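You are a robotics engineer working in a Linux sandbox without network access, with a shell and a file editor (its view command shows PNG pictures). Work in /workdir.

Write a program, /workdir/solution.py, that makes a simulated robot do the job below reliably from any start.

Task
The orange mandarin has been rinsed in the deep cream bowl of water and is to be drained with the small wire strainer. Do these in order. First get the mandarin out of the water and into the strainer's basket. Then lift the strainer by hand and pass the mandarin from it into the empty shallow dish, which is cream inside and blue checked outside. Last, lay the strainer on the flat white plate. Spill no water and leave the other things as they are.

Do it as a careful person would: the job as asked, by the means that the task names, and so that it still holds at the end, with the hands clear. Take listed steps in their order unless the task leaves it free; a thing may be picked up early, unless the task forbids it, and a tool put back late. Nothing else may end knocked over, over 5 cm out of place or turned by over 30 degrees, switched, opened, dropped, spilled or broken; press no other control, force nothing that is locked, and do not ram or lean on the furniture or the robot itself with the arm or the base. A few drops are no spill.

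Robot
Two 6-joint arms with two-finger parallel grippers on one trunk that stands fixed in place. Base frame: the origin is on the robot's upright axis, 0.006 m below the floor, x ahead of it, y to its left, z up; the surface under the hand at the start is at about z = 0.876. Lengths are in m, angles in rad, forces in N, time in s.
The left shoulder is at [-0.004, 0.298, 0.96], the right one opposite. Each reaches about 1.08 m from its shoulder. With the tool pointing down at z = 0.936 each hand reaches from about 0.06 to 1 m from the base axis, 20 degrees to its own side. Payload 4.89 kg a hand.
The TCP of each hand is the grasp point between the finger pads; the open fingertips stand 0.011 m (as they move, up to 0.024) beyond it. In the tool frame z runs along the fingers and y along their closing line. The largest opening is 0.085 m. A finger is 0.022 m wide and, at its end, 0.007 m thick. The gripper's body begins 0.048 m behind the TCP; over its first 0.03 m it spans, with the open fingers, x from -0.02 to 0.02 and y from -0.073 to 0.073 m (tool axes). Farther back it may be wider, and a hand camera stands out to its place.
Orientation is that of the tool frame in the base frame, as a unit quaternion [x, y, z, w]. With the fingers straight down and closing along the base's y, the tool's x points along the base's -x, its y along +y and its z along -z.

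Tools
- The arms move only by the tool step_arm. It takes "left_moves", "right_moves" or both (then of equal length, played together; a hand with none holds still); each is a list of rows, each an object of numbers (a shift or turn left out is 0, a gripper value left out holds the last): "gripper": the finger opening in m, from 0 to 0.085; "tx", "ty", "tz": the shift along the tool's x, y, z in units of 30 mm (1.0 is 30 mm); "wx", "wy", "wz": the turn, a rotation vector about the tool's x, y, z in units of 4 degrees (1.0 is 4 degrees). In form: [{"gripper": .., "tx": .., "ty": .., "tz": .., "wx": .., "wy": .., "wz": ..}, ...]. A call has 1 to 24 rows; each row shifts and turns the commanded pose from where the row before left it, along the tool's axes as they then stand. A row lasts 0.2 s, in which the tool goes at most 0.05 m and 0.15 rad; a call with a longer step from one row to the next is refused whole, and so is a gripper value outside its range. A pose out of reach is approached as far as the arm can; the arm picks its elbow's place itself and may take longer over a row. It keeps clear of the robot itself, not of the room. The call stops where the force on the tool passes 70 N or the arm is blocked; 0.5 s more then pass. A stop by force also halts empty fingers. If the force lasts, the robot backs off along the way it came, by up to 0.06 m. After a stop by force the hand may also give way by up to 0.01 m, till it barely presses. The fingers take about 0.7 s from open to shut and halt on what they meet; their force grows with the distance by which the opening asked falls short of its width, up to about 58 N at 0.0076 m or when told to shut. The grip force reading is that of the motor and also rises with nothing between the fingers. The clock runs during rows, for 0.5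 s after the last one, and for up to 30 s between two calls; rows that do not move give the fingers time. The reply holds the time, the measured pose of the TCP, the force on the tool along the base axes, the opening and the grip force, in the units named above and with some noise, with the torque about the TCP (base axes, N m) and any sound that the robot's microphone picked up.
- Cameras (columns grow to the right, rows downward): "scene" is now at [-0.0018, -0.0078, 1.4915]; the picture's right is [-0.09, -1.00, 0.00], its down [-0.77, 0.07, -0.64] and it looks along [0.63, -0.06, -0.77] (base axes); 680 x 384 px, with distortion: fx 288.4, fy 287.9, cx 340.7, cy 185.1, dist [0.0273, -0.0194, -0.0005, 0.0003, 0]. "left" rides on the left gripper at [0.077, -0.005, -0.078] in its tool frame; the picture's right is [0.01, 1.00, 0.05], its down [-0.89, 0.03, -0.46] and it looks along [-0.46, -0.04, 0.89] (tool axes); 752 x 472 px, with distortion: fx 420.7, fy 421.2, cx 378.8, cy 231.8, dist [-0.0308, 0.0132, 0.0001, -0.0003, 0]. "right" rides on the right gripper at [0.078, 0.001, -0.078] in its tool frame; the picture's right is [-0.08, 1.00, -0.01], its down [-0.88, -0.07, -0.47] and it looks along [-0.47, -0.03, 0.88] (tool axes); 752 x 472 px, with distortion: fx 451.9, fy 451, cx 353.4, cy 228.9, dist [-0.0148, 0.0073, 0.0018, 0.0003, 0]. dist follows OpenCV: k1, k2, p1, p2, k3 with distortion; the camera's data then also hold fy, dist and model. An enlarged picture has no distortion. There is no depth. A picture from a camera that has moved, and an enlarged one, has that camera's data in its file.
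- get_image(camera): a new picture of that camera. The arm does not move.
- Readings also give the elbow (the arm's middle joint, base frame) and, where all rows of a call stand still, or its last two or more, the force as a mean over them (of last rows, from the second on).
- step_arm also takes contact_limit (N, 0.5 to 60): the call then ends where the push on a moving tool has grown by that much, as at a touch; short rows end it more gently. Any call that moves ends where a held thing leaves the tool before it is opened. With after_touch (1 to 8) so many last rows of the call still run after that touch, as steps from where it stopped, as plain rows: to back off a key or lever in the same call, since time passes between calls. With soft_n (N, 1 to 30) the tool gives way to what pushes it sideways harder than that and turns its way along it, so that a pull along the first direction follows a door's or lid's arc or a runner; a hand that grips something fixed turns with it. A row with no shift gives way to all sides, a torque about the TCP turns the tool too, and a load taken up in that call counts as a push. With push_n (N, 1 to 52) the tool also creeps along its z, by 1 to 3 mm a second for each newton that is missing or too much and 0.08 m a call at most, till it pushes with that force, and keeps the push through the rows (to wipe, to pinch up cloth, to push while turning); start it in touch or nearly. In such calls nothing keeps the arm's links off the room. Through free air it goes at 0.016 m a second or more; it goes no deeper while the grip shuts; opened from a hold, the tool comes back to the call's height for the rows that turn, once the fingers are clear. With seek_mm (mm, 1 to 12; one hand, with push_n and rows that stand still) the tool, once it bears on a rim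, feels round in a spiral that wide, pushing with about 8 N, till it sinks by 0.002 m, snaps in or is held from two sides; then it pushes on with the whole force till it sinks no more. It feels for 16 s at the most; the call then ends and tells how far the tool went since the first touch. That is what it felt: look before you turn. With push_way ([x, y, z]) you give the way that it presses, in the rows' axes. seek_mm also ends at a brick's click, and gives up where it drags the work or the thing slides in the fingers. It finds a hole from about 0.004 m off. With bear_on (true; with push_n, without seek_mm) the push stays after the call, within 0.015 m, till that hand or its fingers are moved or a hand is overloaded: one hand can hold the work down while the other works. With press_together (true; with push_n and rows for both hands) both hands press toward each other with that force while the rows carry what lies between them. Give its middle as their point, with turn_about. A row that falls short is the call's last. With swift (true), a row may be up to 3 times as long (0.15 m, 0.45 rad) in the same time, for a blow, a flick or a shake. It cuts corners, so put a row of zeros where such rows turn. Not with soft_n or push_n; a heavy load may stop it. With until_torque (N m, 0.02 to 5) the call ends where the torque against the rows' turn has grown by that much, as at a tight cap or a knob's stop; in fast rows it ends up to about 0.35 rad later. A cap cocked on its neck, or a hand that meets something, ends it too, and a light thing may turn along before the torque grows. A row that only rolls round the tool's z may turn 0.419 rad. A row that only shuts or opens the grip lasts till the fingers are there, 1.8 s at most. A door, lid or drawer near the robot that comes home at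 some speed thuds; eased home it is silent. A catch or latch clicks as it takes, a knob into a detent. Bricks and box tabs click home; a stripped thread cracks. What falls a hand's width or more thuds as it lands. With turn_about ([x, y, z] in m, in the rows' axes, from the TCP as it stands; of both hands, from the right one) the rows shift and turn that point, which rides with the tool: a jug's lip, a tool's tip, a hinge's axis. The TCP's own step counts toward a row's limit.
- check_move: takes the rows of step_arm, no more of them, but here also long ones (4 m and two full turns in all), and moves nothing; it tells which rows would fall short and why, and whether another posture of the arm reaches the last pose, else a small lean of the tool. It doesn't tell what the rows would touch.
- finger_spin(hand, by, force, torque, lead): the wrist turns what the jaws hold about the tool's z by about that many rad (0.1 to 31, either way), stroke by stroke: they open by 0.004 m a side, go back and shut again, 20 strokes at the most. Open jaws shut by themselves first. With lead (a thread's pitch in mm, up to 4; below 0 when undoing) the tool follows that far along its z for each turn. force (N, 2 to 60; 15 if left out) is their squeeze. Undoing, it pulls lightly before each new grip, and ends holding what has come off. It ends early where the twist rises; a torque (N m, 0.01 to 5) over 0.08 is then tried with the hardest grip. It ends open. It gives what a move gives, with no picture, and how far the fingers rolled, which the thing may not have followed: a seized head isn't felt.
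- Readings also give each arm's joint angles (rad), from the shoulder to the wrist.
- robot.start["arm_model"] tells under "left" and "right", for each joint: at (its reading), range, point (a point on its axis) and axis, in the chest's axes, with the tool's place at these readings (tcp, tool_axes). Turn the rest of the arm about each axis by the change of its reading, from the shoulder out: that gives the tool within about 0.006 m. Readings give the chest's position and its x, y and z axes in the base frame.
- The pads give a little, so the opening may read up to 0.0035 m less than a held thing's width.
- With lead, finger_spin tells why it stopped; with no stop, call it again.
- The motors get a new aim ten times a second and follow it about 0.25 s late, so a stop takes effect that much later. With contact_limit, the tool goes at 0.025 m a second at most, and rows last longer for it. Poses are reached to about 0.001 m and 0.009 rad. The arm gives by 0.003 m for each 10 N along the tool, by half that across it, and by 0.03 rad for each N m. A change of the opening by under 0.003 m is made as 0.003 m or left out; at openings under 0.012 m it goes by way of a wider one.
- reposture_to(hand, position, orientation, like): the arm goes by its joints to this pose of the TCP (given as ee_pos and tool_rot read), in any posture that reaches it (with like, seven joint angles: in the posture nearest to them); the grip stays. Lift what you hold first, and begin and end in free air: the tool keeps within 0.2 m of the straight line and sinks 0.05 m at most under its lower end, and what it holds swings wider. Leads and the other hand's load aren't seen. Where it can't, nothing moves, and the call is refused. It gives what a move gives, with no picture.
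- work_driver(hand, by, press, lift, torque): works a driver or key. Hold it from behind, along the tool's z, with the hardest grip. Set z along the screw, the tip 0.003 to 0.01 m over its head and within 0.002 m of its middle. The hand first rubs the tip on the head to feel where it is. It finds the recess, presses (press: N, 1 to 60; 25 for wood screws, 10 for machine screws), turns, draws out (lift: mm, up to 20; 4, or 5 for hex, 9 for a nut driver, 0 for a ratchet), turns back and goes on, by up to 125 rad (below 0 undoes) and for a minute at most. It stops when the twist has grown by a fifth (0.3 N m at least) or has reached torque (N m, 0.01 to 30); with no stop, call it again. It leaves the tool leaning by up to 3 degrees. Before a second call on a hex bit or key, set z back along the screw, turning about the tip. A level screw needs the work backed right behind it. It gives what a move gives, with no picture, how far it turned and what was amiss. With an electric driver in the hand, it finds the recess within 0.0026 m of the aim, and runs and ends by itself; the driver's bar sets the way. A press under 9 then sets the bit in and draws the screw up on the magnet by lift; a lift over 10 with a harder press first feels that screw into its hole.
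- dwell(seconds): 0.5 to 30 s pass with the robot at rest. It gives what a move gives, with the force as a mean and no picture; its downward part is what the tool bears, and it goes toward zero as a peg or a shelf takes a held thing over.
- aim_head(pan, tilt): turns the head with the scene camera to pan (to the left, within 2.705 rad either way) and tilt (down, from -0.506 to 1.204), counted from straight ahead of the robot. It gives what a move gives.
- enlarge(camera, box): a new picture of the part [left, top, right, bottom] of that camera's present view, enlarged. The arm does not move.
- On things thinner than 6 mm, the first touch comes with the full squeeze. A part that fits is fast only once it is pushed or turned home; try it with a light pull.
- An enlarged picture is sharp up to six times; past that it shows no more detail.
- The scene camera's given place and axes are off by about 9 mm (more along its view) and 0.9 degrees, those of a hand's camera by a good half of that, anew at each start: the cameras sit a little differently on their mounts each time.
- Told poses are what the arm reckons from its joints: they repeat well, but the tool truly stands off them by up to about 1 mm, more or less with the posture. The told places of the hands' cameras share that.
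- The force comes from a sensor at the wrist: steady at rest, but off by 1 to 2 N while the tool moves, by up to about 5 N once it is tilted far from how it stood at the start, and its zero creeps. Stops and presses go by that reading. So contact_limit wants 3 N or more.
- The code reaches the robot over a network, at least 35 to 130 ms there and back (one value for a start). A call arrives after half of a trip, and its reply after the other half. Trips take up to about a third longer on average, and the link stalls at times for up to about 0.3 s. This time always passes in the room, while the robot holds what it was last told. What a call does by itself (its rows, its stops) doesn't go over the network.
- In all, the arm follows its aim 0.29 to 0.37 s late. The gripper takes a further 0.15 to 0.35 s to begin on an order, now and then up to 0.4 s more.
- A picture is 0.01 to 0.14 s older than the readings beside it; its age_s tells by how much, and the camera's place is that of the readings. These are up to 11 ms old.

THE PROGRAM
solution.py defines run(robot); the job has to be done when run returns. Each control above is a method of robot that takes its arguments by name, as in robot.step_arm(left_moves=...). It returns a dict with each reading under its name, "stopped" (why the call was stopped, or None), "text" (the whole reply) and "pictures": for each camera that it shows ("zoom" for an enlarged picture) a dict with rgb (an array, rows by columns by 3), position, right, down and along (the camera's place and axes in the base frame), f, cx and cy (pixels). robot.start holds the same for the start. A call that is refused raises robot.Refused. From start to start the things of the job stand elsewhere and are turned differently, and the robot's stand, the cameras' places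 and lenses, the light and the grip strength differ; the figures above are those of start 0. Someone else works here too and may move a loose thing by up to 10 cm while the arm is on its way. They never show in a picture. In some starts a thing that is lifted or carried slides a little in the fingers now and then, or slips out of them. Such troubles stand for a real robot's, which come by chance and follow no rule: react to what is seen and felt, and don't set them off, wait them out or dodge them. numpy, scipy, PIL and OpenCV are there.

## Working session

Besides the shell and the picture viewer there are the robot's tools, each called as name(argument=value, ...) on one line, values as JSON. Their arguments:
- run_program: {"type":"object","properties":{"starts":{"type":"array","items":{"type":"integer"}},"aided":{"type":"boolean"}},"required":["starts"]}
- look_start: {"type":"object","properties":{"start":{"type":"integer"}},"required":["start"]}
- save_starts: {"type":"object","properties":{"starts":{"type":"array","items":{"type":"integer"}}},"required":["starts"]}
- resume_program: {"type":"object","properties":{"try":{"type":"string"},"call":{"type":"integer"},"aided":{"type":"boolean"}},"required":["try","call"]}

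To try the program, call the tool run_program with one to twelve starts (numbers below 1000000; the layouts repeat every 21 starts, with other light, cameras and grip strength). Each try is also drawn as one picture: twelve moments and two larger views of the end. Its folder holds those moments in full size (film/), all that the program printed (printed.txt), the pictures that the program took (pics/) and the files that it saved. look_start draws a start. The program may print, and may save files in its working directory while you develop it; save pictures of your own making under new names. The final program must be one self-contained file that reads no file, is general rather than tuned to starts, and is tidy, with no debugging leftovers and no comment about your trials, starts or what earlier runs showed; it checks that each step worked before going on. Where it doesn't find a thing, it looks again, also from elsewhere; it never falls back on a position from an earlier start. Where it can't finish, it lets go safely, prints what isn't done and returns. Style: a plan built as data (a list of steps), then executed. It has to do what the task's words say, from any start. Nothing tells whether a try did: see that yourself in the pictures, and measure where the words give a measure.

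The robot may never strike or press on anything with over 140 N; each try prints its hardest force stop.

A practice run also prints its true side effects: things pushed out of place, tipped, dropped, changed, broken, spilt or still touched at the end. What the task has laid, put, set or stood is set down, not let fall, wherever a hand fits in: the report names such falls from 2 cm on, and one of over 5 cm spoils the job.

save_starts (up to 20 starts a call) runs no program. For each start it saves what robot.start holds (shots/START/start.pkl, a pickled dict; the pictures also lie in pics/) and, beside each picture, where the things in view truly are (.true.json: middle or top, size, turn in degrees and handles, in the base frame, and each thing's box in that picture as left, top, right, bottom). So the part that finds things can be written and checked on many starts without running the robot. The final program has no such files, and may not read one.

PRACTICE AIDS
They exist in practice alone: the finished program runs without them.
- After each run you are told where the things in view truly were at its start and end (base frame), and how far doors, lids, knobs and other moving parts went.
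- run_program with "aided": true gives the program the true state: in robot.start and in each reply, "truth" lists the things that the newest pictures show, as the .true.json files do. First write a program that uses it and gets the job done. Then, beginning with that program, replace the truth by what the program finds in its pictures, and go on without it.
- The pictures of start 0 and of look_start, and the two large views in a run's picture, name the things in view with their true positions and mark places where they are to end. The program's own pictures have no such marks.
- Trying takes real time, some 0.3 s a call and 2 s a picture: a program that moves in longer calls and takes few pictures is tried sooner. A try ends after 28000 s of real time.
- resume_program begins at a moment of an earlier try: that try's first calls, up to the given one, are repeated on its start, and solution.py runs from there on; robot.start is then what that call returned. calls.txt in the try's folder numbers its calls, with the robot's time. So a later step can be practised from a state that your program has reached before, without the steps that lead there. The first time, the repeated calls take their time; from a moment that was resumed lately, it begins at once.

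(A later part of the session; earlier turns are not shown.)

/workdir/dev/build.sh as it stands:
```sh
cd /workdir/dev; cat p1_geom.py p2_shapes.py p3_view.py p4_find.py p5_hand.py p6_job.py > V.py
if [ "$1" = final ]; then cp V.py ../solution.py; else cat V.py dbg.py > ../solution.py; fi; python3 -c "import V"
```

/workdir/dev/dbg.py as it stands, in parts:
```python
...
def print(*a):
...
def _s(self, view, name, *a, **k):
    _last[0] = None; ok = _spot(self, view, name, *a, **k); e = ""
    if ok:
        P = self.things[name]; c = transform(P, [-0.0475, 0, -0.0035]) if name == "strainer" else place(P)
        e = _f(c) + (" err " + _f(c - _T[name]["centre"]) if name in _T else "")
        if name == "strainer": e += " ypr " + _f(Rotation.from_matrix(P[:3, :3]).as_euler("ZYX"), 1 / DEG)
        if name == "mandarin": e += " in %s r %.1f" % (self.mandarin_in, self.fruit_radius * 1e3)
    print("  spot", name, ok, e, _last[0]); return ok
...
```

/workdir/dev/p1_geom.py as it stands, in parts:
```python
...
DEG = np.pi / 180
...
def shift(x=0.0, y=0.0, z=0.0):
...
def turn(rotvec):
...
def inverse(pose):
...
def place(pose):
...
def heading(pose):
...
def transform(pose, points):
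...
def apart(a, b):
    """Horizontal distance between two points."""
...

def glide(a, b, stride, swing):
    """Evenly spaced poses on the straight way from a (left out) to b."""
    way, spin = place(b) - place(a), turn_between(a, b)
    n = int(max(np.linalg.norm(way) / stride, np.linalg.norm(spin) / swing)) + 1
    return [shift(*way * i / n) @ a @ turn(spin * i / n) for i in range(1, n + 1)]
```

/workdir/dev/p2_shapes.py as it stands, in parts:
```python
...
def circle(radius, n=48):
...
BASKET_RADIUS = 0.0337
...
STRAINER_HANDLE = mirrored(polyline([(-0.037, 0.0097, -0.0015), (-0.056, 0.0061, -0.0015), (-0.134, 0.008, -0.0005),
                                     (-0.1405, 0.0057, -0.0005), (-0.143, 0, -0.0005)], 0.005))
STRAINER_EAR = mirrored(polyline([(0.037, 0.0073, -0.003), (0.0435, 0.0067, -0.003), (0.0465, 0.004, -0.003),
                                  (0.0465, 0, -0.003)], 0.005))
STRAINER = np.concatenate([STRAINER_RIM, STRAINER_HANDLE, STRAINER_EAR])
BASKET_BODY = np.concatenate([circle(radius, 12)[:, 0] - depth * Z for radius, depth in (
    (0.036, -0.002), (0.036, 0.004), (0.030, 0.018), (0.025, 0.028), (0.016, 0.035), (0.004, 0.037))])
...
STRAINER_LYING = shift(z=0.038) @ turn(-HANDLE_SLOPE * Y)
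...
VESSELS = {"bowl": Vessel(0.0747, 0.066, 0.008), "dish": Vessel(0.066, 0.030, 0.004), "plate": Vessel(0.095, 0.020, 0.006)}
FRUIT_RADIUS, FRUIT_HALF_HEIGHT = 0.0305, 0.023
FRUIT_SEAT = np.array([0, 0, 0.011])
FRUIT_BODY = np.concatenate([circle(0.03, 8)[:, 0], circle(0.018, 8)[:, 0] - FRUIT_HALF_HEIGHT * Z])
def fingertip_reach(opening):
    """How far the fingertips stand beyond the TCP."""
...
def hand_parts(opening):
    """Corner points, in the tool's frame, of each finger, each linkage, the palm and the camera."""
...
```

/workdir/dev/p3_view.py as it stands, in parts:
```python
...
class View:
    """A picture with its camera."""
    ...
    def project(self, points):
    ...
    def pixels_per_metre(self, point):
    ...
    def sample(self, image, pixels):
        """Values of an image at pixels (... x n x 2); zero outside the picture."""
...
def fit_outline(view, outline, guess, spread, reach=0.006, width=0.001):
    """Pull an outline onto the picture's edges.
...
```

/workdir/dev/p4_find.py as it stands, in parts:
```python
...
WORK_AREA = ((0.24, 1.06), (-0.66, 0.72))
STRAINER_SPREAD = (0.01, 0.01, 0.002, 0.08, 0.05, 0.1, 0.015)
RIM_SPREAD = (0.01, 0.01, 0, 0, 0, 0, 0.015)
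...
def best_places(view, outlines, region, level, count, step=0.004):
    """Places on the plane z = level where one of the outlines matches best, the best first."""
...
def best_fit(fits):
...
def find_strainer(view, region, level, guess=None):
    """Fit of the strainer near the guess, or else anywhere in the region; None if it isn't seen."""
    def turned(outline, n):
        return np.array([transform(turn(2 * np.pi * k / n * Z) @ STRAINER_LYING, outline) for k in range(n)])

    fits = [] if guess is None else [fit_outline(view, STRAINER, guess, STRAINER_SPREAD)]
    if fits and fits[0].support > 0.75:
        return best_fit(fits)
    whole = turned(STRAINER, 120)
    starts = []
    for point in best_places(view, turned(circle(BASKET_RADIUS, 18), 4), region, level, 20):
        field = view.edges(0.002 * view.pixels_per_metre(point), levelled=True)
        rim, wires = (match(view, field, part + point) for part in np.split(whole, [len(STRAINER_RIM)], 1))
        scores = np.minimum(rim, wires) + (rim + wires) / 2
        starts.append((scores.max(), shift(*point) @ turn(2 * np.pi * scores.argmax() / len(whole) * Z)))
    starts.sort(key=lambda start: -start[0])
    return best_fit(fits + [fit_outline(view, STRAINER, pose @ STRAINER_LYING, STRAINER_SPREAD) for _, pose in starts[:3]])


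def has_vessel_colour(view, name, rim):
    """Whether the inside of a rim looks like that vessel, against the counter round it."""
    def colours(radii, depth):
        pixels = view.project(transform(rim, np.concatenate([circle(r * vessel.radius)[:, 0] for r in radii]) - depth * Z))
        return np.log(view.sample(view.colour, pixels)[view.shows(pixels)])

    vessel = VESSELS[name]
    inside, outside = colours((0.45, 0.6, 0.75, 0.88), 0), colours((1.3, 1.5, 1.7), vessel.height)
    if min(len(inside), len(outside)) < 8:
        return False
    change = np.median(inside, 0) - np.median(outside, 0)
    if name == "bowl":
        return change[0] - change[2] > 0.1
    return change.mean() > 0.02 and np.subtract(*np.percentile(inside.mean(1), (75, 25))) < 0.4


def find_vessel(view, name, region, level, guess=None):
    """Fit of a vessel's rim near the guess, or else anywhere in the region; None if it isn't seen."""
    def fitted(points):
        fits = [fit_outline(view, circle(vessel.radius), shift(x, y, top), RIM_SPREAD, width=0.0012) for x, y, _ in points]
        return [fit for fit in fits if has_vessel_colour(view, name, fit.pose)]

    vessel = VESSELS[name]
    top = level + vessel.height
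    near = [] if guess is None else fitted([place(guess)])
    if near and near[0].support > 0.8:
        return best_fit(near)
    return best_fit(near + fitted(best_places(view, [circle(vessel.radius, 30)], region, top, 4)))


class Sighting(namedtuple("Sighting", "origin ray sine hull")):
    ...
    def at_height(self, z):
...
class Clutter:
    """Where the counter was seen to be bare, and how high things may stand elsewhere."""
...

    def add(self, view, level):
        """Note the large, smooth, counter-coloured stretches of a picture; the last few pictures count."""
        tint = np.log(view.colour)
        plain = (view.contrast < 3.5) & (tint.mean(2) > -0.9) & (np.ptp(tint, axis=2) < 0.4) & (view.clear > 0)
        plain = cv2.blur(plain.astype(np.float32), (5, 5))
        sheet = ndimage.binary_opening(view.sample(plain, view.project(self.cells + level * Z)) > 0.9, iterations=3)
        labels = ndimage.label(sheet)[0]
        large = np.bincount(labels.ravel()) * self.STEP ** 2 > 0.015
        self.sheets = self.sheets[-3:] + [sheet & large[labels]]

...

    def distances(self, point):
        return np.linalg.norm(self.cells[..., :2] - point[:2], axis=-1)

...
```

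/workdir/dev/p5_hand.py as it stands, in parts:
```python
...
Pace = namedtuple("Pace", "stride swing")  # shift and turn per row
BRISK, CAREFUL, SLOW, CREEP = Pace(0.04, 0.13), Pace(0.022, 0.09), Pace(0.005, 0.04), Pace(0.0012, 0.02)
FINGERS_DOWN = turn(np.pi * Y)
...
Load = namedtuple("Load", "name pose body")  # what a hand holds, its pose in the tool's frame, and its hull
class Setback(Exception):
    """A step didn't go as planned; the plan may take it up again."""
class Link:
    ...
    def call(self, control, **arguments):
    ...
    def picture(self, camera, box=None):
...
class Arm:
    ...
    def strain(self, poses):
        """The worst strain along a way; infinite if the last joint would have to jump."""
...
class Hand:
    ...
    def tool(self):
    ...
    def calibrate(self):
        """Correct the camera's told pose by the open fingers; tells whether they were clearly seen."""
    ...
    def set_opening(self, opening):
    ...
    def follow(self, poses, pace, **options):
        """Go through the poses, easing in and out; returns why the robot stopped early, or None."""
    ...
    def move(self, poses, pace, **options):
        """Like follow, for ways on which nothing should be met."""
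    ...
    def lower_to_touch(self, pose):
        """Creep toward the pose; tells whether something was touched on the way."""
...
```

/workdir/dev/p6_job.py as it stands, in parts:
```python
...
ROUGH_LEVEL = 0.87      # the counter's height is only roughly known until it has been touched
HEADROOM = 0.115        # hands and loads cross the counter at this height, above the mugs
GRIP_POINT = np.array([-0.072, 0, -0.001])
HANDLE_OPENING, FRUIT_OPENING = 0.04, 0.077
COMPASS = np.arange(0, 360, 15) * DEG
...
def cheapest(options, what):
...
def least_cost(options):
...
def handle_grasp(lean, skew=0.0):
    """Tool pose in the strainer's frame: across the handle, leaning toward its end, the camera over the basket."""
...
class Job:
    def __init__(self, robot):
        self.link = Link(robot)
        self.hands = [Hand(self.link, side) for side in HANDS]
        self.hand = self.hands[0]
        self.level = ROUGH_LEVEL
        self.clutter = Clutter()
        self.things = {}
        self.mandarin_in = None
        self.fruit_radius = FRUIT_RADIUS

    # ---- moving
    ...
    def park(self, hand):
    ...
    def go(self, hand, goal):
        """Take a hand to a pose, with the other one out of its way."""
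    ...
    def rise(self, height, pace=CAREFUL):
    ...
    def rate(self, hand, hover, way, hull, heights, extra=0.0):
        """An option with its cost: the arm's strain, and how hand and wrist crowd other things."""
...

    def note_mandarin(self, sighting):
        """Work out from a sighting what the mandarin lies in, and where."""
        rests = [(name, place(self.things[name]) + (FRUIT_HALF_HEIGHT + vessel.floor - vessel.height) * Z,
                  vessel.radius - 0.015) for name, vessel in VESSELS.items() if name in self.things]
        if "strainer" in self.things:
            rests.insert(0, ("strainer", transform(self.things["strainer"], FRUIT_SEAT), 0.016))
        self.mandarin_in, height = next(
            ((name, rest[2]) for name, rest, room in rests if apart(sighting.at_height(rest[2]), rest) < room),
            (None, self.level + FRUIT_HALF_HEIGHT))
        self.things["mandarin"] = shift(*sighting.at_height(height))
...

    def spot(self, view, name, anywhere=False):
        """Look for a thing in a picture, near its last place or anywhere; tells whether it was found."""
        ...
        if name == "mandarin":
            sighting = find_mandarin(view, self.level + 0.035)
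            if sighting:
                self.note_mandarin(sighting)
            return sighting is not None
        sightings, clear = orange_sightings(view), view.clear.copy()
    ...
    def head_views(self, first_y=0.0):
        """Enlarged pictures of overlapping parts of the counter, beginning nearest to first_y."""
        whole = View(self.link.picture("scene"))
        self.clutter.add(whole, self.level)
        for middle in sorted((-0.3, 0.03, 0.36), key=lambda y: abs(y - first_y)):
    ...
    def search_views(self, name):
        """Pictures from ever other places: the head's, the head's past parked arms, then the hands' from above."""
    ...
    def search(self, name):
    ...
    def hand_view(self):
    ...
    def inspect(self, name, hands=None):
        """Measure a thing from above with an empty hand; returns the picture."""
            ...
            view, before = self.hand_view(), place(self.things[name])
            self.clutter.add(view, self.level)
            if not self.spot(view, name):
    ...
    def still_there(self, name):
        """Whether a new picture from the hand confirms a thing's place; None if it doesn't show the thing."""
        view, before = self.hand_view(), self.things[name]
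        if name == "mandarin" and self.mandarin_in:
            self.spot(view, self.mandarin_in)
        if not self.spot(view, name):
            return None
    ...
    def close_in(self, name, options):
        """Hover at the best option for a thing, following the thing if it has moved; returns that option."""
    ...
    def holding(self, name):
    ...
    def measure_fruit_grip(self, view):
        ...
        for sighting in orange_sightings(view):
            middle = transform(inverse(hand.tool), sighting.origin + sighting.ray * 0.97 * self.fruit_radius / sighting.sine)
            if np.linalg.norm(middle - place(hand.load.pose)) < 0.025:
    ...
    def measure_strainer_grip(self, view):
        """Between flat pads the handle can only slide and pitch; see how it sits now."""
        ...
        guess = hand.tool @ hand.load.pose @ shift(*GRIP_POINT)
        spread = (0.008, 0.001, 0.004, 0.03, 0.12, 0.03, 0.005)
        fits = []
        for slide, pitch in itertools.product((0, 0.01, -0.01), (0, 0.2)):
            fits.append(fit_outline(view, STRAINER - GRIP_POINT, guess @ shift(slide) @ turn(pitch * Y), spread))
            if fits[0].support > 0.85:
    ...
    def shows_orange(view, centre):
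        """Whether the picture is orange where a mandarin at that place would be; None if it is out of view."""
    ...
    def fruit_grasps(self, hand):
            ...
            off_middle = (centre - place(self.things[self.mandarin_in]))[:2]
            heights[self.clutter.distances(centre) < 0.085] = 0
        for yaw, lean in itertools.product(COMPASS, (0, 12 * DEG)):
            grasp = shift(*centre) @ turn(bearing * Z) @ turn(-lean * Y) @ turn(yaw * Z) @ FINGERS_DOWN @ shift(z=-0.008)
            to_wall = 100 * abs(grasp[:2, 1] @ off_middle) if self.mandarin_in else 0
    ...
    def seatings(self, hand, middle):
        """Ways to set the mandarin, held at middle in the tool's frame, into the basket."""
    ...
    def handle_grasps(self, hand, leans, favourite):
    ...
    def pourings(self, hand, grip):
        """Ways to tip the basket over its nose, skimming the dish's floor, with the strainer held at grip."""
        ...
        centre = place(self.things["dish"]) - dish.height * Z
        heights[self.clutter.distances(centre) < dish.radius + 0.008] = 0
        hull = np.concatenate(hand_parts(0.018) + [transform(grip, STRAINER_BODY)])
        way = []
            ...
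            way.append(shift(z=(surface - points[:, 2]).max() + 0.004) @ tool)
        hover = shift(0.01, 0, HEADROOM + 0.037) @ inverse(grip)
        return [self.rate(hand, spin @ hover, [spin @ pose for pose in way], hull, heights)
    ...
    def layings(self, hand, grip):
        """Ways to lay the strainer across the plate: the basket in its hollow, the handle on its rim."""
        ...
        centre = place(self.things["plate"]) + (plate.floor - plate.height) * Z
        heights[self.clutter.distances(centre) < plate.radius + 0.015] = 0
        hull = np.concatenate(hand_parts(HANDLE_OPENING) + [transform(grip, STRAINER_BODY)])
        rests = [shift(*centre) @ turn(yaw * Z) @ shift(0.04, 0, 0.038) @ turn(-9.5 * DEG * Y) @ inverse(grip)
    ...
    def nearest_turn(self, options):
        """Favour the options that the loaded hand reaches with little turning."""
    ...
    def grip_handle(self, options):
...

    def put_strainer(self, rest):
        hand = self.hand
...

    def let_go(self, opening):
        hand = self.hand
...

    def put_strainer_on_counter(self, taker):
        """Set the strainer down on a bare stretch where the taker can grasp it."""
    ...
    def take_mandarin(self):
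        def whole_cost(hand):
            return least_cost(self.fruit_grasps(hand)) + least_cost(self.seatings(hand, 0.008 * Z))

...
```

View /tmp/m.png

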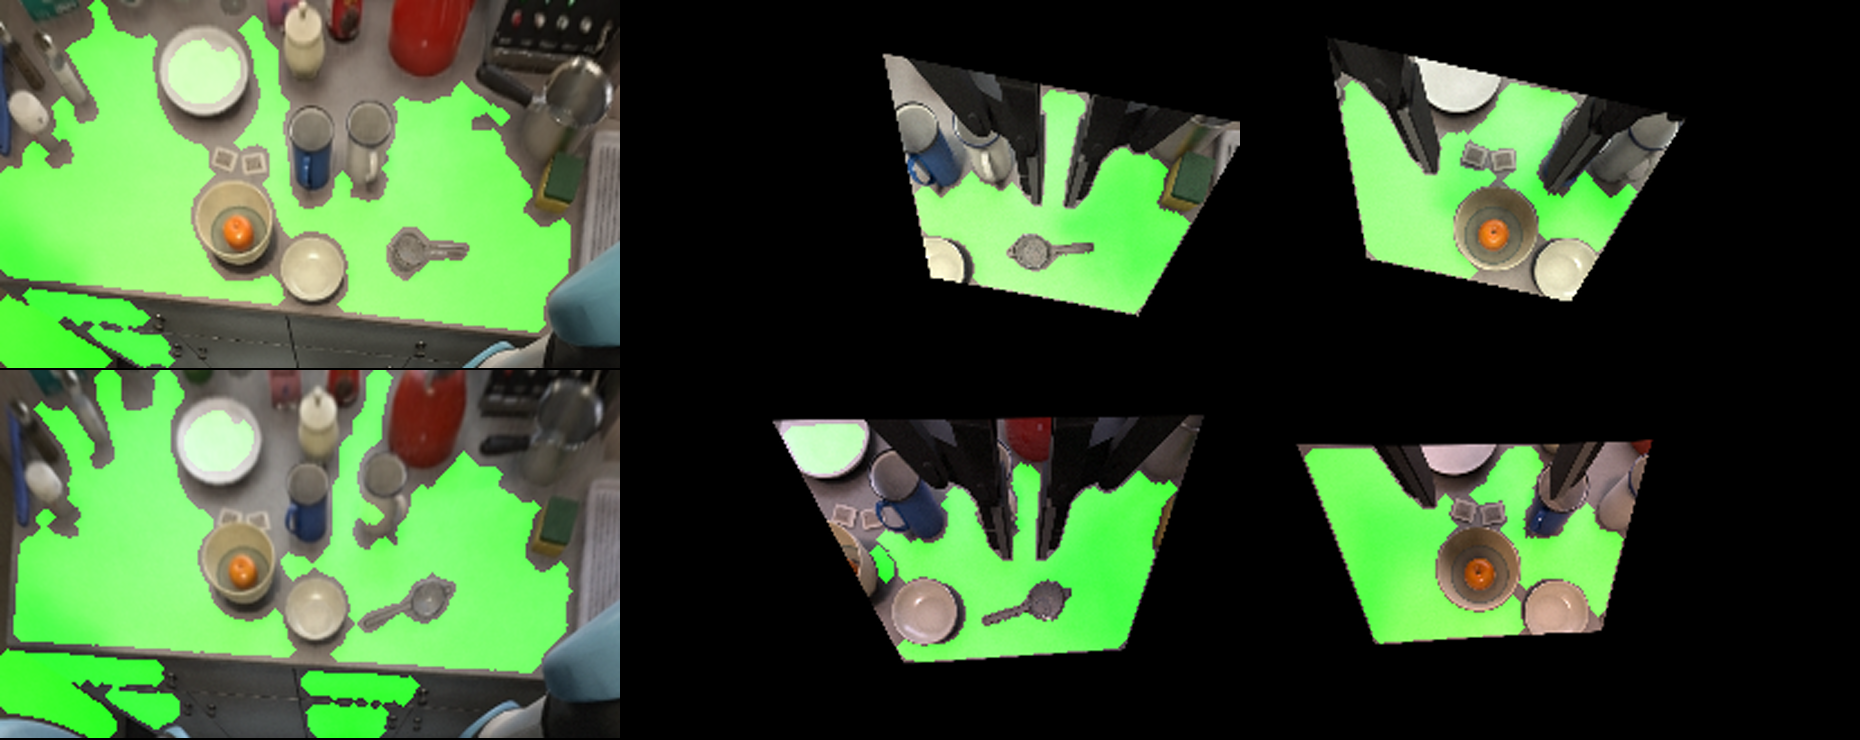

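```bash
cd /workdir/dev; cat > ed.py <<'E'
def sub(fn, *pairs):
    s=open(fn).read()
    for a,b in zip(pairs[::2],pairs[1::2]):
        assert s.count(a)==1,(s.count(a),a)
        s=s.replace(a,b)
    open(fn,'w').write(s)
def block(fn,start,end,new):
    s=open(fn).read(); assert s.count(start)==1,(s.count(start),start)
    i=s.index(start); j=len(s) if end is None else s.index(end,i+1)
    open(fn,'w').write(s[:i]+new+s[j:])
E
cat > /tmp/e.py <<'E'
import sys; sys.path.insert(0,'/workdir/dev')
from ed import *
block('p1_geom.py','def glide(',None,'')
sub('p2_shapes.py','''BASKET_BODY = ''','''STRAINER_CLOSE_UP = np.concatenate([circle(BASKET_RADIUS + 0.002, 36) - 0.001 * Z, STRAINER_HANDLE, STRAINER_EAR])
BASKET_BODY = ''')
sub('p4_find.py','STRAINER_SPREAD = (0.01, 0.01, 0.002, 0.08, 0.05, 0.1, 0.015)','STRAINER_SPREAD = (0.01, 0.01, 0.002, 0.08, 0.12, 0.1, 0.01)',
'''    fits = [] if guess is None else [fit_outline(view, STRAINER, guess, STRAINER_SPREAD)]
    if fits and fits[0].support > 0.75:
        return best_fit(fits)
''','''    def fitted(pose):
        outline = STRAINER_CLOSE_UP if view.pixels_per_metre(place(pose)) > 2000 else STRAINER
        return fit_outline(view, outline, pose, STRAINER_SPREAD)

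    def rocked(pose):
        return shift(*place(pose)) @ turn(heading(pose) * Z)

    fits = [] if guess is None else [fitted(guess), fitted(rocked(guess))]
    if any(fit.support > 0.75 for fit in fits):
        return best_fit(fits)
''',
'''    return best_fit(fits + [fit_outline(view, STRAINER, pose @ STRAINER_LYING, STRAINER_SPREAD) for _, pose in starts[:3]])
''','''    poses = [pose @ STRAINER_LYING for _, pose in starts[:3]]
    return best_fit(fits + [fitted(pose) for pose in poses + [rocked(pose) for pose in poses[:1]]])
''',
'''    def fitted(points):
        fits = [fit_outline(view, circle(vessel.radius), shift(x, y, top), RIM_SPREAD, width=0.0012) for x, y, _ in points]
        return [fit for fit in fits if has_vessel_colour(view, name, fit.pose)]

    vessel = VESSELS[name]
    top = level + vessel.height
    near = [] if guess is None else fitted([place(guess)])
    if near and near[0].support > 0.8:
        return best_fit(near)
    return best_fit(near + fitted(best_places(view, [circle(vessel.radius, 30)], region, top, 4)))
''','''    def fitted(point):
        return fit_outline(view, circle(vessel.radius), shift(*point[:2], top), RIM_SPREAD, width=0.0012)

    vessel = VESSELS[name]
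    top = level + vessel.height
    fits = [] if guess is None else [fitted(place(guess))]
    if any(fit.support > 0.8 for fit in fits):
        return best_fit(fits)
    fits += map(fitted, best_places(view, [circle(vessel.radius, 30)], region, top, 4))
    return best_fit([fit for fit in fits if has_vessel_colour(view, name, fit.pose)])
''',
'return change.mean() > 0.02 and','return change.mean() > -0.1 and')
block('p4_find.py','    def add(self, view, level):','    def distances(','''    def add(self, view, level, things):
        """Note the large, smooth, counter-coloured stretches of a picture; the last few pictures count."""
        tint = np.log(view.colour)
        plain = (view.contrast < 3.5) & (tint.mean(2) > -0.9) & (np.ptp(tint, axis=2) < 0.4) & (view.clear > 0)
        plain = cv2.blur(plain.astype(np.float32), (5, 5))
        sheet = ndimage.binary_opening(view.sample(plain, view.project(self.cells + level * Z)) > 0.9, iterations=3)
        labels = ndimage.label(sheet)[0]
        areas = np.bincount(labels[sheet], minlength=1) * self.STEP ** 2
        sheet &= (areas > max(0.012, areas.max() / 4))[labels]
        if "strainer" in things:
            for along, radius in ((0, 0.065), (-0.07, 0.04), (-0.125, 0.04)):
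                sheet |= self.distances(transform(things["strainer"], along * X)) < radius
        if "mandarin" in things:
            sheet |= self.distances(place(things["mandarin"])) < 0.055
        self.sheets = self.sheets[-5:] + [sheet]

    def heights(self, things):
        """Heights over the counter: zero where it is bare, below zero in front of its edge."""
        bare = np.any(self.sheets, 0)
        heights = np.where(bare, 0.0, self.UNKNOWN)
        if bare.any():
            counter = cv2.fillConvexPoly(np.zeros(bare.shape, np.uint8), cv2.convexHull(cv2.findNonZero(np.uint8(bare))), 1)
            heights[(counter.cumsum(0) < 3) & counter.any(0)] = -1
        for margin, name in itertools.product((0.035, 0.008), ("plate", "dish", "bowl")):
            if name in things:
                within = self.distances(place(things[name])) < VESSELS[name].radius + margin
                heights[within & ((heights > 0) | (margin < 0.01))] = VESSELS[name].height
        return heights

    def room(self, heights):
        """Distance of each cell from whatever isn't bare counter."""
        return ndimage.distance_transform_edt(np.pad(heights == 0, 1))[1:-1, 1:-1] * self.STEP

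''')
f='p6_job.py'
sub(f,'self.clutter.add(whole, self.level)','self.clutter.add(whole, self.level, self.things)',
'self.clutter.add(view, self.level)','self.clutter.add(view, self.level, self.things)',
'''        self.level = ROUGH_LEVEL
''','''        self.calibrated = self.level_felt = False
        self.level = ROUGH_LEVEL
''',
'''            if sighting:
                self.note_mandarin(sighting)
''','''            if sighting:
                self.note_mandarin(view, sighting)
''',
'''        if name == "mandarin" and self.mandarin_in:
            self.spot(view, self.mandarin_in)
''','',
'''        spread = (0.008, 0.001, 0.004, 0.03, 0.12, 0.03, 0.005)''','''        spread = (0.008, 0.001, 0.002, 0.03, 0.15, 0.03, 0.003)''',
'fit_outline(view, STRAINER - GRIP_POINT,','fit_outline(view, STRAINER_CLOSE_UP - GRIP_POINT,',
'''        heights[self.clutter.distances(centre) < dish.radius + 0.008] = 0
''','''        heights[heights == dish.height] = 0
''',
'''        heights[self.clutter.distances(centre) < plate.radius + 0.015] = 0
''','''        heights[heights == plate.height] = 0
''',
'''            heights[self.clutter.distances(centre) < 0.085] = 0
''','''            heights[self.clutter.distances(place(self.things[self.mandarin_in])) < 0.11] = 0
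''',
'hover = shift(0.01, 0, HEADROOM + 0.037) @ inverse(grip)','hover = shift(0.055, 0, HEADROOM + 0.037) @ inverse(grip)',
'FINGERS_DOWN @ shift(z=-0.008)','FINGERS_DOWN @ shift(*-FRUIT_IN_HAND)',
'self.seatings(hand, 0.008 * Z)','self.seatings(hand, FRUIT_IN_HAND)',
'''HANDLE_OPENING, FRUIT''','''FRUIT_IN_HAND = np.array([0, 0, 0.01])
HANDLE_OPENING, FRUIT''',
)
block(f,'    def note_mandarin(','    def spot(','''    def note_mandarin(self, view, sighting):
        """Work out from a sighting what the mandarin lies in, and where."""
        def rest_in(name):
            if name == "strainer":
                return transform(self.things[name], FRUIT_SEAT), 0.016
            vessel = VESSELS[name]
            return place(self.things[name]) + (FRUIT_HALF_HEIGHT + vessel.floor - vessel.height) * Z, vessel.radius - 0.015

        def outside(name):
            rest, room = rest_in(name)
            return apart(sighting.at_height(rest[2]), rest) - room

        height, self.mandarin_in = self.level + FRUIT_HALF_HEIGHT, None
        self.things.setdefault("bowl", shift(*sighting.at_height(height)[:2], self.level + VESSELS["bowl"].height))
        for name in ("strainer", *VESSELS):
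            if name in self.things and outside(name) < 0.1:
                self.spot(view, name)
                if outside(name) < 0:
                    height, self.mandarin_in = rest_in(name)[0][2], name
                    break
        self.things["mandarin"] = shift(*sighting.at_height(height))

''')
sub(f,'''        self.fruit_radius = FRUIT_RADIUS
''','','0.97 * self.fruit_radius / sighting.sine','FRUIT_RADIUS / sighting.sine')
block(f,'    def put_strainer(self, rest):','    def let_go(','''    def set_down(self, rest):
        """Lower the load toward the tool pose at which it should rest, and let go where it touches."""
        hand, name = self.hand, self.hand.load.name
        hand.move([shift(z=0.09) @ rest], CAREFUL)
        hand.move([shift(z=0.02) @ rest], SLOW, contact_limit=4)
        hand.lower_to_touch(shift(z=-0.008) @ rest)
        self.things[name], hand.load = hand.tool @ hand.load.pose, None
        self.let_go(HANDLE_OPENING if name == "strainer" else FRUIT_OPENING)

''')
block(f,'    def put_strainer_on_counter(',None,'''    def set_on_counter(self, taker):
        """Set the load down on a bare stretch where the taker can grasp it."""
        hand, load = self.hand, self.hand.load
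        clutter = Clutter()
        clutter.add(View(self.link.picture("scene")), self.level, {})
        heights = clutter.heights(self.things)
        spots = clutter.cells[::8, ::8][clutter.room(heights)[::8, ::8] > 0.07]
        heights = ndimage.maximum_filter(np.abs(heights), 13)
        hull = np.concatenate(hand_parts(HANDLE_OPENING) + [transform(load.pose, load.body)])
        posture = shift(0.045) @ STRAINER_LYING if load.name == "strainer" else shift(z=FRUIT_HALF_HEIGHT)
        middle = np.mean([place(pose) for name, pose in self.things.items() if name != "plate"], 0)
        options = []
        for spot, yaw in itertools.product(sorted(spots, key=lambda p: apart(p, middle))[:24], COMPASS[::2]):
            lying = shift(*spot[:2], self.level) @ turn(yaw * Z) @ posture
            rest, regrasp = lying @ inverse(load.pose), lying @ handle_grasp(20 * DEG)
            onward = taker.arm.strain([shift(z=0.13) @ regrasp, regrasp])
            options.append(self.rate(hand, shift(z=0.11) @ rest, [rest], hull, heights, 2 * onward))
        option = cheapest(self.nearest_turn(options), "a bare stretch of the counter")
        self.go(hand, option.hover)
        self.hand_view()
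        self.set_down(option.way[0] @ load.pose @ inverse(hand.load.pose))

    # ---- the steps

    def get_ready(self):
        self.link.call("aim_head", pan=0.0, tilt=0.82)
        for hand in self.hands:
            hand.set_opening(0.085)
            self.park(hand)
            for _ in range(3):
                if hand.calibrate():
                    break
                hand.move([shift(0.02, -0.15 * hand.tool[1, 3], -0.03) @ hand.tool], BRISK)
            else:
                raise Setback(f"the {hand.side} camera doesn't show the fingers clearly")
        self.calibrated = True

    def survey(self):
        missing = ["strainer", "dish", "plate", "mandarin"]
        for view in self.head_views(-0.3):
            missing = [name for name in missing if not self.spot(view, name, anywhere=True)]
        for name in missing:
            self.search(name)

    def touch_counter(self):
        clutter = Clutter()
        clutter.add(View(self.link.picture("scene")), self.level, {})
        merit = np.minimum(clutter.room(clutter.heights(self.things)), 0.13)
        merit -= 0.1 * clutter.distances(place(self.things["bowl"]))
        spot = clutter.cells[np.unravel_index(merit.argmax(), merit.shape)]
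        pose = shift(*spot[:2], ROUGH_LEVEL + fingertip_reach(0.018)) @ FINGERS_DOWN
        hand = min(self.hands, key=lambda h: apart(h.arm.base, spot))
        hand.set_opening(0.018)
        self.go(hand, shift(z=HEADROOM) @ pose)
        hand.move([shift(z=0.025) @ pose], SLOW, contact_limit=4)
        if not hand.lower_to_touch(shift(z=-0.03) @ pose):
            raise Setback("the counter wasn't felt")
        level = hand.tool[2, 3] - fingertip_reach(hand.opening)
        self.things = {name: shift(z=level - self.level) @ pose for name, pose in self.things.items()}
        self.level, self.level_felt = level, True
        self.rise(0.06)

    def take_mandarin(self):
        def whole_cost(hand):
            return least_cost(self.fruit_grasps(hand)) + least_cost(self.seatings(hand, FRUIT_IN_HAND))

        self.free_hand()
        self.inspect("strainer")
        if "mandarin" not in self.things:
            self.search("mandarin")
        hand = min(self.hands, key=whole_cost)
        hand.set_opening(FRUIT_OPENING)
        self.inspect("mandarin", [hand])
        grasp = self.close_in("mandarin", lambda: self.fruit_grasps(hand)).way[0]
        if hand.follow([grasp @ shift(z=-0.06), grasp], SLOW, contact_limit=4):
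            if np.linalg.norm(place(hand.tool) - place(grasp)) > 0.006:
                raise Setback("the fingers met something before they were round the mandarin")
            self.rise(0.001, SLOW)
        for opening in np.arange(2 * FRUIT_RADIUS + 0.0055, 0.038, -0.003):
            hand.set_opening(opening)
            if hand.squeeze > 4:
                break
        else:
            raise Setback("the fingers missed the mandarin")
        hand.load = Load("mandarin", inverse(hand.tool) @ self.things.pop("mandarin"), FRUIT_BODY)
        self.rise(0.06, SLOW)

    def seat_mandarin(self):
        hand = self.hand
        seat = self.close_in("strainer", lambda: self.nearest_turn(self.seatings(hand, place(hand.load.pose)))).way[0]
        hand.move([shift(z=0.035) @ seat, shift(z=0.016) @ seat], SLOW, contact_limit=4)
        if self.still_there("strainer") is False:
            raise Setback("the basket isn't under the mandarin")
        hand.lower_to_touch(seat)
        self.things["mandarin"], hand.load = shift(*place(hand.tool @ hand.load.pose)), None
        self.let_go(FRUIT_OPENING)

    def lift_strainer(self):
        def grasps(hand):
            return self.handle_grasps(hand, (25, 30, 35, 40), 35)

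        def whole_cost(hand):
            best = min(grasps(hand), key=lambda option: option.cost)
            grip = inverse(best.way[0]) @ self.things["strainer"]
            return best.cost + least_cost(self.pourings(hand, grip)) + min(least_cost(self.layings(hand, grip)), 5)

        hand = min(self.hands, key=whole_cost)
        if hand is not self.hand:
            self.inspect("strainer", [hand])
        self.grip_handle(lambda: grasps(hand))
        self.things.pop("mandarin", None)

    def tip_mandarin(self):
        hand = self.hand
        option = self.close_in("dish", lambda: self.nearest_turn(self.pourings(hand, hand.load.pose)))
        if not self.mandarin_in_lifted_basket():
            raise Setback("the mandarin has left the basket on the way")
        first = option.way[0]
        hand.move([shift(z=0.09) @ first, shift(z=0.05) @ first], GENTLE)
        hand.move([shift(z=0.012) @ first], SLOW, contact_limit=4)
        if not hand.lower_to_touch(shift(z=-0.012) @ first):
            raise Setback("the floor of the dish wasn't felt")
        error = hand.tool[2, 3] - first[2, 3]
        way = [shift(z=error + 0.003) @ pose for pose in option.way]
        hand.move(way[:1], SLOW)
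        hand.follow(way, Pace(0.005, 0.025), contact_limit=8)
        hand.move([shift(z=0.06) @ hand.tool], SLOW)
        hand.move([option.hover], CAREFUL)

    def ready_strainer(self):
        """Get the strainer into a hand that reaches the plate, by way of the counter."""
        if self.strainer_can_reach_plate():
            return
        taker = self.plate_hand()
        if self.holding("strainer"):
            self.set_on_counter(taker)
        self.inspect("strainer", [taker])
        self.grip_handle(lambda: self.handle_grasps(taker, (-10, 0, 10, 20, 30), 20))

    def lay_strainer(self):
        hand = self.hand
        self.set_down(self.close_in("plate", lambda: self.nearest_turn(self.layings(hand, hand.load.pose))).way[0])

    def withdraw(self):
        for hand in self.hands:
            self.park(hand)

    # ---- their checks

    def cameras_ready(self):
        return self.calibrated

    def things_found(self):
        return all(name in self.things for name in ("mandarin", "strainer", *VESSELS))

    def counter_felt(self):
        return self.level_felt

    def mandarin_in_hand(self):
        if self.holding("mandarin"):
            self.hand_view()
        return self.holding("mandarin")

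    def mandarin_in_basket(self):
        self.free_hand_of("strainer")
        return not self.hand.load and self.spot(self.inspect("strainer"), "mandarin") and self.mandarin_in == "strainer"

    def mandarin_in_lifted_basket(self):
        if not self.holding("strainer"):
            return False
        view = self.hand.view()
        self.measure_strainer_grip(view)
        seat = transform(self.hand.tool @ self.hand.load.pose, FRUIT_SEAT)
        seen = self.shows_orange(view, seat)
        return self.shows_orange(View(self.link.picture("scene")), seat) if seen is None else seen

    def mandarin_in_dish(self):
        if self.mandarin_in_lifted_basket():
            return False
        views = itertools.chain([self.hand_view()], self.search_views("dish"))
        return any(self.spot(view, "mandarin") for view in views) and self.mandarin_in == "dish"

    def plate_hand(self):
        if "plate" not in self.things:
            self.search("plate")
        return min(self.hands, key=lambda hand: apart(hand.arm.base, place(self.things["plate"])))

    def strainer_can_reach_plate(self):
        if not self.holding("strainer"):
            return False
        self.hand_view()
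        bearable = np.inf if self.hand is self.plate_hand() else 3
        return least_cost(self.layings(self.hand, self.hand.load.pose)) < bearable

    def strainer_on_plate(self):
        return not self.hand.load and self.spot(self.inspect("plate"), "strainer") and apart(
            transform(self.things["strainer"], -0.04 * X), place(self.things["plate"])) < 0.04

    def hands_clear(self):
        return all(hand.tool[2, 3] > self.level + 2 * HEADROOM for hand in self.hands)

    # ---- after a setback

    def back_off(self):
        """Get the hand up into free air, keeping only what it is known to hold."""
        hand = self.hand
        if not hand.load and hand.squeeze > 2:
            hand.set_opening(hand.opening + 0.02)
        height = self.level + HEADROOM - transform(hand.tool, hand.hull())[:, 2].min()
        if height > 0:
            self.rise(height, GENTLE)

    def free_hand_of(self, name):
        if self.holding(name):
            self.free_hand()

    def free_hand(self):
        if self.hand.load:
            self.set_on_counter(self.hand)


# ---------------------------------------------------------------- the plan

Step = namedtuple("Step", "name act check")

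PLAN = [
    Step("get ready", Job.get_ready, Job.cameras_ready),
    Step("find the things", Job.survey, Job.things_found),
    Step("feel the height of the counter", Job.touch_counter, Job.counter_felt),
    Step("take the mandarin", Job.take_mandarin, Job.mandarin_in_hand),
    Step("set the mandarin in the basket", Job.seat_mandarin, Job.mandarin_in_basket),
    Step("lift the strainer", Job.lift_strainer, Job.mandarin_in_lifted_basket),
    Step("tip the mandarin into the dish", Job.tip_mandarin, Job.mandarin_in_dish),
    Step("take the strainer in a hand that reaches the plate", Job.ready_strainer, Job.strainer_can_reach_plate),
    Step("lay the strainer on the plate", Job.lay_strainer, Job.strainer_on_plate),
    Step("withdraw the hands", Job.withdraw, Job.hands_clear),
]
MAX_SETBACKS = 8


def attempt(action, job):
    """Run an action or a check; a setback is reported and counts as failure."""
    try:
        return action(job)
    except Setback as setback:
        print(f"Setback: {setback}")
        return False


def run(robot):
    job = Job(robot)
    index = setbacks = 0
    while index < len(PLAN) and setbacks < MAX_SETBACKS:
        step = PLAN[index]
        print(f"step: {step.name}")
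        if attempt(step.act, job) is False:
            attempt(Job.back_off, job)
        if not attempt(step.check, job):
            setbacks += 1
            # Go on after the latest step whose result still holds.
            index = next((i for i in reversed(range(index)) if attempt(PLAN[i].check, job)), -1)
        index += 1
    if index == len(PLAN):
        print("Done.")
        return
    for action in (Job.back_off, Job.free_hand, Job.withdraw):
        attempt(action, job)
    print("Not done: " + "; ".join(step.name for step in PLAN[index:-1]))
''')
sub('p5_hand.py','BRISK, CAREFUL, SLOW, CREEP = Pace(0.04, 0.13), Pace(0.022, 0.09), Pace(0.005, 0.04), Pace(0.0012, 0.02)',
'BRISK, CAREFUL, GENTLE = Pace(0.04, 0.13), Pace(0.022, 0.09), Pace(0.012, 0.06)\nSLOW, CREEP = Pace(0.005, 0.04), Pace(0.0012, 0.02)')
sub('dbg.py',''' e += " in %s r %.1f" % (self.mandarin_in, self.fruit_radius * 1e3)''',''' e += " in %s" % (self.mandarin_in,)''')
E
python3 /tmp/e.py && bash build.sh
```

```text
(no output)
```

run_program(starts=[0,11,1,2], aided=true)

```text
start 0: the program ran to its end; ended at 210 s after 110 calls; force stops 0; side effects: none; picture: runs/009_start0/film.png
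truly, at the start (base frame, m): mandarin middle [0.522, 0.158, 0.907], turned -112.0 degrees; tea strainer middle [0.492, -0.244, 0.9], turned 100.0 degrees; checked dish middle [0.45, 0.006, 0.891], turned 119.0 degrees; side plate middle [0.885, 0.234, 0.886], turned -120.0 degrees; sponge middle [0.639, -0.53, 0.892]; enamel mug middle [0.68, -0.111, 0.916], turned -171.0 degrees; milk pan middle [0.773, -0.453, 0.924], turned 85.0 degrees; cereal bowl middle [0.522, 0.158, 0.91], turned -112.0 degrees; linen drawer middle [0.518, -0.287, 0.746], slid to 0.0 (shut 0.0, open 0.36); main switch middle [0.914, -0.406, 0.945], turned to 48.0 degrees (shut 0.0, open 48.0); water pump switch middle [0.909, -0.451, 0.945], turned to 48.0 degrees (shut 0.0, open 48.0); enamel mug middle [0.669, 0.007, 0.916], turned 168.0 degrees; fridge switch middle [0.904, -0.496, 0.945], turned to 48.0 degrees (shut 0.0, open 48.0)
truly, at the end (base frame, m): mandarin middle [0.42, -0.003, 0.904], turned -37.0 degrees; tea strainer middle [0.881, 0.238, 0.91], turned -45.0 degrees; checked dish middle [0.443, 0.004, 0.891], turned 119.0 degrees; side plate middle [0.886, 0.234, 0.886], turned -119.0 degrees; draining board middle [0.546, -0.73, 0.881], turned -96.0 degrees; sponge middle [0.639, -0.53, 0.892]
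truly, parts that move: linen drawer slides from 0 (shut) to 360 (open) mm: 0 at the start, 0 to 0 on the way, 0 at the end; main switch turns from 0 (shut) to 48 (open) degrees: 48 at the start, 48 to 48 on the way, 48 at the end; water pump switch turns from 0 (shut) to 48 (open) degrees: 48 at the start, 48 to 48 on the way, 48 at the end; fridge switch turns from 0 (shut) to 48 (open) degrees: 48 at the start, 48 to 48 on the way, 48 at the end; utensil drawer slides from 0 (shut) to 360 (open) mm: 0 at the start, 0 to 0 on the way, 0 at the end; dial turns from 0 (shut) to 355 (open) degrees: 0 at the start, 0 to 0 on the way, 0 at the end; washing-up liquid pump slides from 0 (shut) to 13 (open) mm: -0 at the start, -0 to -0 on the way, -0 at the end; spray bottle trigger turns from 0 (shut) to 20 (open) degrees: -0 at the start, -0 to -0 on the way, -0 at the end
Done. | cpu 13 pics 36

start 11: the program ran to its end; ended at 175 s after 91 calls; force stops 0; side effects: none; picture: runs/009_start11/film.png
truly, at the start (base frame, m): mandarin middle [0.583, 0.182, 0.894], turned -77.0 degrees; tea strainer middle [0.512, -0.178, 0.887], turned -77.0 degrees; checked dish middle [0.506, 0.024, 0.878], turned 87.0 degrees; side plate middle [0.892, 0.24, 0.873], turned -37.0 degrees; cereal bowl middle [0.583, 0.182, 0.897], turned -77.0 degrees; enamel mug middle [0.708, 0.047, 0.903], turned 141.0 degrees; tea bag middle [0.728, 0.157, 0.866]; enamel mug middle [0.723, -0.128, 0.903], turned -140.0 degrees; tea bag middle [0.735, 0.221, 0.866]; linen drawer middle [0.559, -0.27, 0.734], slid to 0.0 (shut 0.0, open 0.36); kettle lid middle [0.923, -0.22, 0.976], turned 153.0 degrees; sugar bowl lid middle [0.886, 0.016, 0.937], turned -108.0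 degrees
truly, at the end (base frame, m): mandarin middle [0.504, -0.017, 0.893], turned 166.0 degrees; tea strainer middle [0.89, 0.25, 0.897], turned -60.0 degrees; checked dish middle [0.504, 0.009, 0.878], turned 90.0 degrees; side plate middle [0.892, 0.24, 0.873], turned -37.0 degrees; draining board middle [0.605, -0.711, 0.868], turned -94.0 degrees
truly, parts that move: linen drawer slides from 0 (shut) to 360 (open) mm: 0 at the start, 0 to 0 on the way, 0 at the end; utensil drawer slides from 0 (shut) to 360 (open) mm: 0 at the start, 0 to 0 on the way, 0 at the end; dial turns from 0 (shut) to 355 (open) degrees: 0 at the start, 0 to 0 on the way, 0 at the end; washing-up liquid pump slides from 0 (shut) to 13 (open) mm: -0 at the start, -0 to -0 on the way, -0 at the end
Done. | cpu 12 pics 31

start 1: the program ran to its end; ended at 233 s after 116 calls; force stops 0; side effects: none; picture: runs/009_start1/film.png
truly, at the start (base frame, m): mandarin middle [0.454, 0.226, 0.897], turned -73.0 degrees; tea strainer middle [0.408, -0.219, 0.889], turned 106.0 degrees; checked dish middle [0.405, 0.035, 0.881], turned 99.0 degrees; side plate middle [0.791, 0.32, 0.876], turned 114.0 degrees; cereal bowl middle [0.454, 0.226, 0.9], turned -73.0 degrees; tea bag middle [0.637, 0.201, 0.869]; enamel mug middle [0.672, 0.115, 0.906], turned 134.0 degrees; tea bag middle [0.641, 0.266, 0.869]; milk pan middle [0.69, -0.419, 0.911], turned 30.0 degrees; sugar bowl lid middle [0.796, 0.106, 0.94], turned -133.0 degrees; enamel mug middle [0.705, -0.099, 0.906], turned -125.0 degrees; sugar bowl middle [0.796, 0.106, 0.897], turned -133.0 degrees; sponge middle [0.645, -0.489, 0.883]; linen drawer middle [0.491, -0.234, 0.736], slid to 0.0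 (shut 0.0, open 0.36)
truly, at the end (base frame, m): mandarin middle [0.369, 0.017, 0.893], turned -117.0 degrees; tea strainer middle [0.793, 0.327, 0.9], turned -88.0 degrees; checked dish middle [0.391, 0.025, 0.881], turned 99.0 degrees; side plate middle [0.791, 0.32, 0.876], turned 113.0 degrees; draining board middle [0.559, -0.672, 0.871], turned -91.0 degrees; cereal bowl middle [0.454, 0.226, 0.9], turned -73.0 degrees; sponge middle [0.645, -0.489, 0.883]
truly, parts that move: linen drawer slides from 0 (shut) to 360 (open) mm: 0 at the start, 0 to 0 on the way, 0 at the end; utensil drawer slides from 0 (shut) to 360 (open) mm: 0 at the start, 0 to 0 on the way, 0 at the end; dial turns from 0 (shut) to 355 (open) degrees: 0 at the start, 0 to 0 on the way, 0 at the end; main switch turns from 0 (shut) to 48 (open) degrees: 48 at the start, 48 to 48 on the way, 48 at the end; water pump switch turns from 0 (shut) to 48 (open) degrees: 48 at the start, 48 to 48 on the way, 48 at the end; fridge switch turns from 0 (shut) to 48 (open) degrees: 48 at the start, 48 to 48 on the way, 48 at the end; washing-up liquid pump slides from 0 (shut) to 13 (open) mm: -0 at the start, -0 to -0 on the way, -0 at the end; spray bottle trigger turns from 0 (shut) to 20 (open) degrees: -0 at the start, -0 to -0 on the way, -0 at the end
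Done. | cpu 13 pics 37

start 2: the program ran to its end; ended at 110 s after 71 calls; force stops 0; side effects: none; picture: runs/009_start2/film.png
truly, at the start (base frame, m): mandarin middle [0.533, 0.228, 0.9], turned -91.0 degrees; tea strainer middle [0.57, -0.173, 0.892], turned 39.0 degrees; checked dish middle [0.442, 0.05, 0.884], turned 17.0 degrees; side plate middle [0.793, 0.434, 0.879], turned -40.0 degrees; cereal bowl middle [0.533, 0.228, 0.903], turned -91.0 degrees; milk pan middle [0.798, -0.315, 0.916], turned 38.0 degrees; enamel mug middle [0.671, 0.124, 0.909], turned 163.0 degrees; sponge middle [0.711, -0.445, 0.906]; enamel mug middle [0.788, -0.002, 0.909], turned -148.0 degrees; tea bag middle [0.697, 0.218, 0.872]; linen drawer middle [0.568, -0.222, 0.739], slid to 0.0 (shut 0.0, open 0.36)
truly, at the end (base frame, m): mandarin middle [0.603, -0.144, 0.917], turned -74.0 degrees; tea strainer middle [0.572, -0.173, 0.893], turned 41.0 degrees; checked dish middle [0.442, 0.05, 0.884], turned 17.0 degrees; side plate middle [0.793, 0.434, 0.879], turned -40.0 degrees; cereal bowl middle [0.533, 0.228, 0.903], turned -91.0 degrees; draining board middle [0.654, -0.657, 0.874], turned -89.0 degrees
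truly, parts that move: linen drawer slides from 0 (shut) to 360 (open) mm: 0 at the start, 0 to 0 on the way, 0 at the end; utensil drawer slides from 0 (shut) to 360 (open) mm: 0 at the start, 0 to 0 on the way, 0 at the end; dial turns from 0 (shut) to 355 (open) degrees: 0 at the start, 0 to 0 on the way, 0 at the end
Setback: the arm has no way to that pose | Setback: the arm has no way to that pose | Setback: the arm has no way to that pose | Setback: the arm has no way to that pose | Setback: the arm has no way to that pose | Setback: the arm has no way to that pose | Setback: the arm has no way to that pose | Setback: the arm has no way to that pose | Not done: lift the strainer; tip the mandarin into the dish; take the strainer in a hand that reaches the plate; lay the strainer  | cpu 12 pics 24
```

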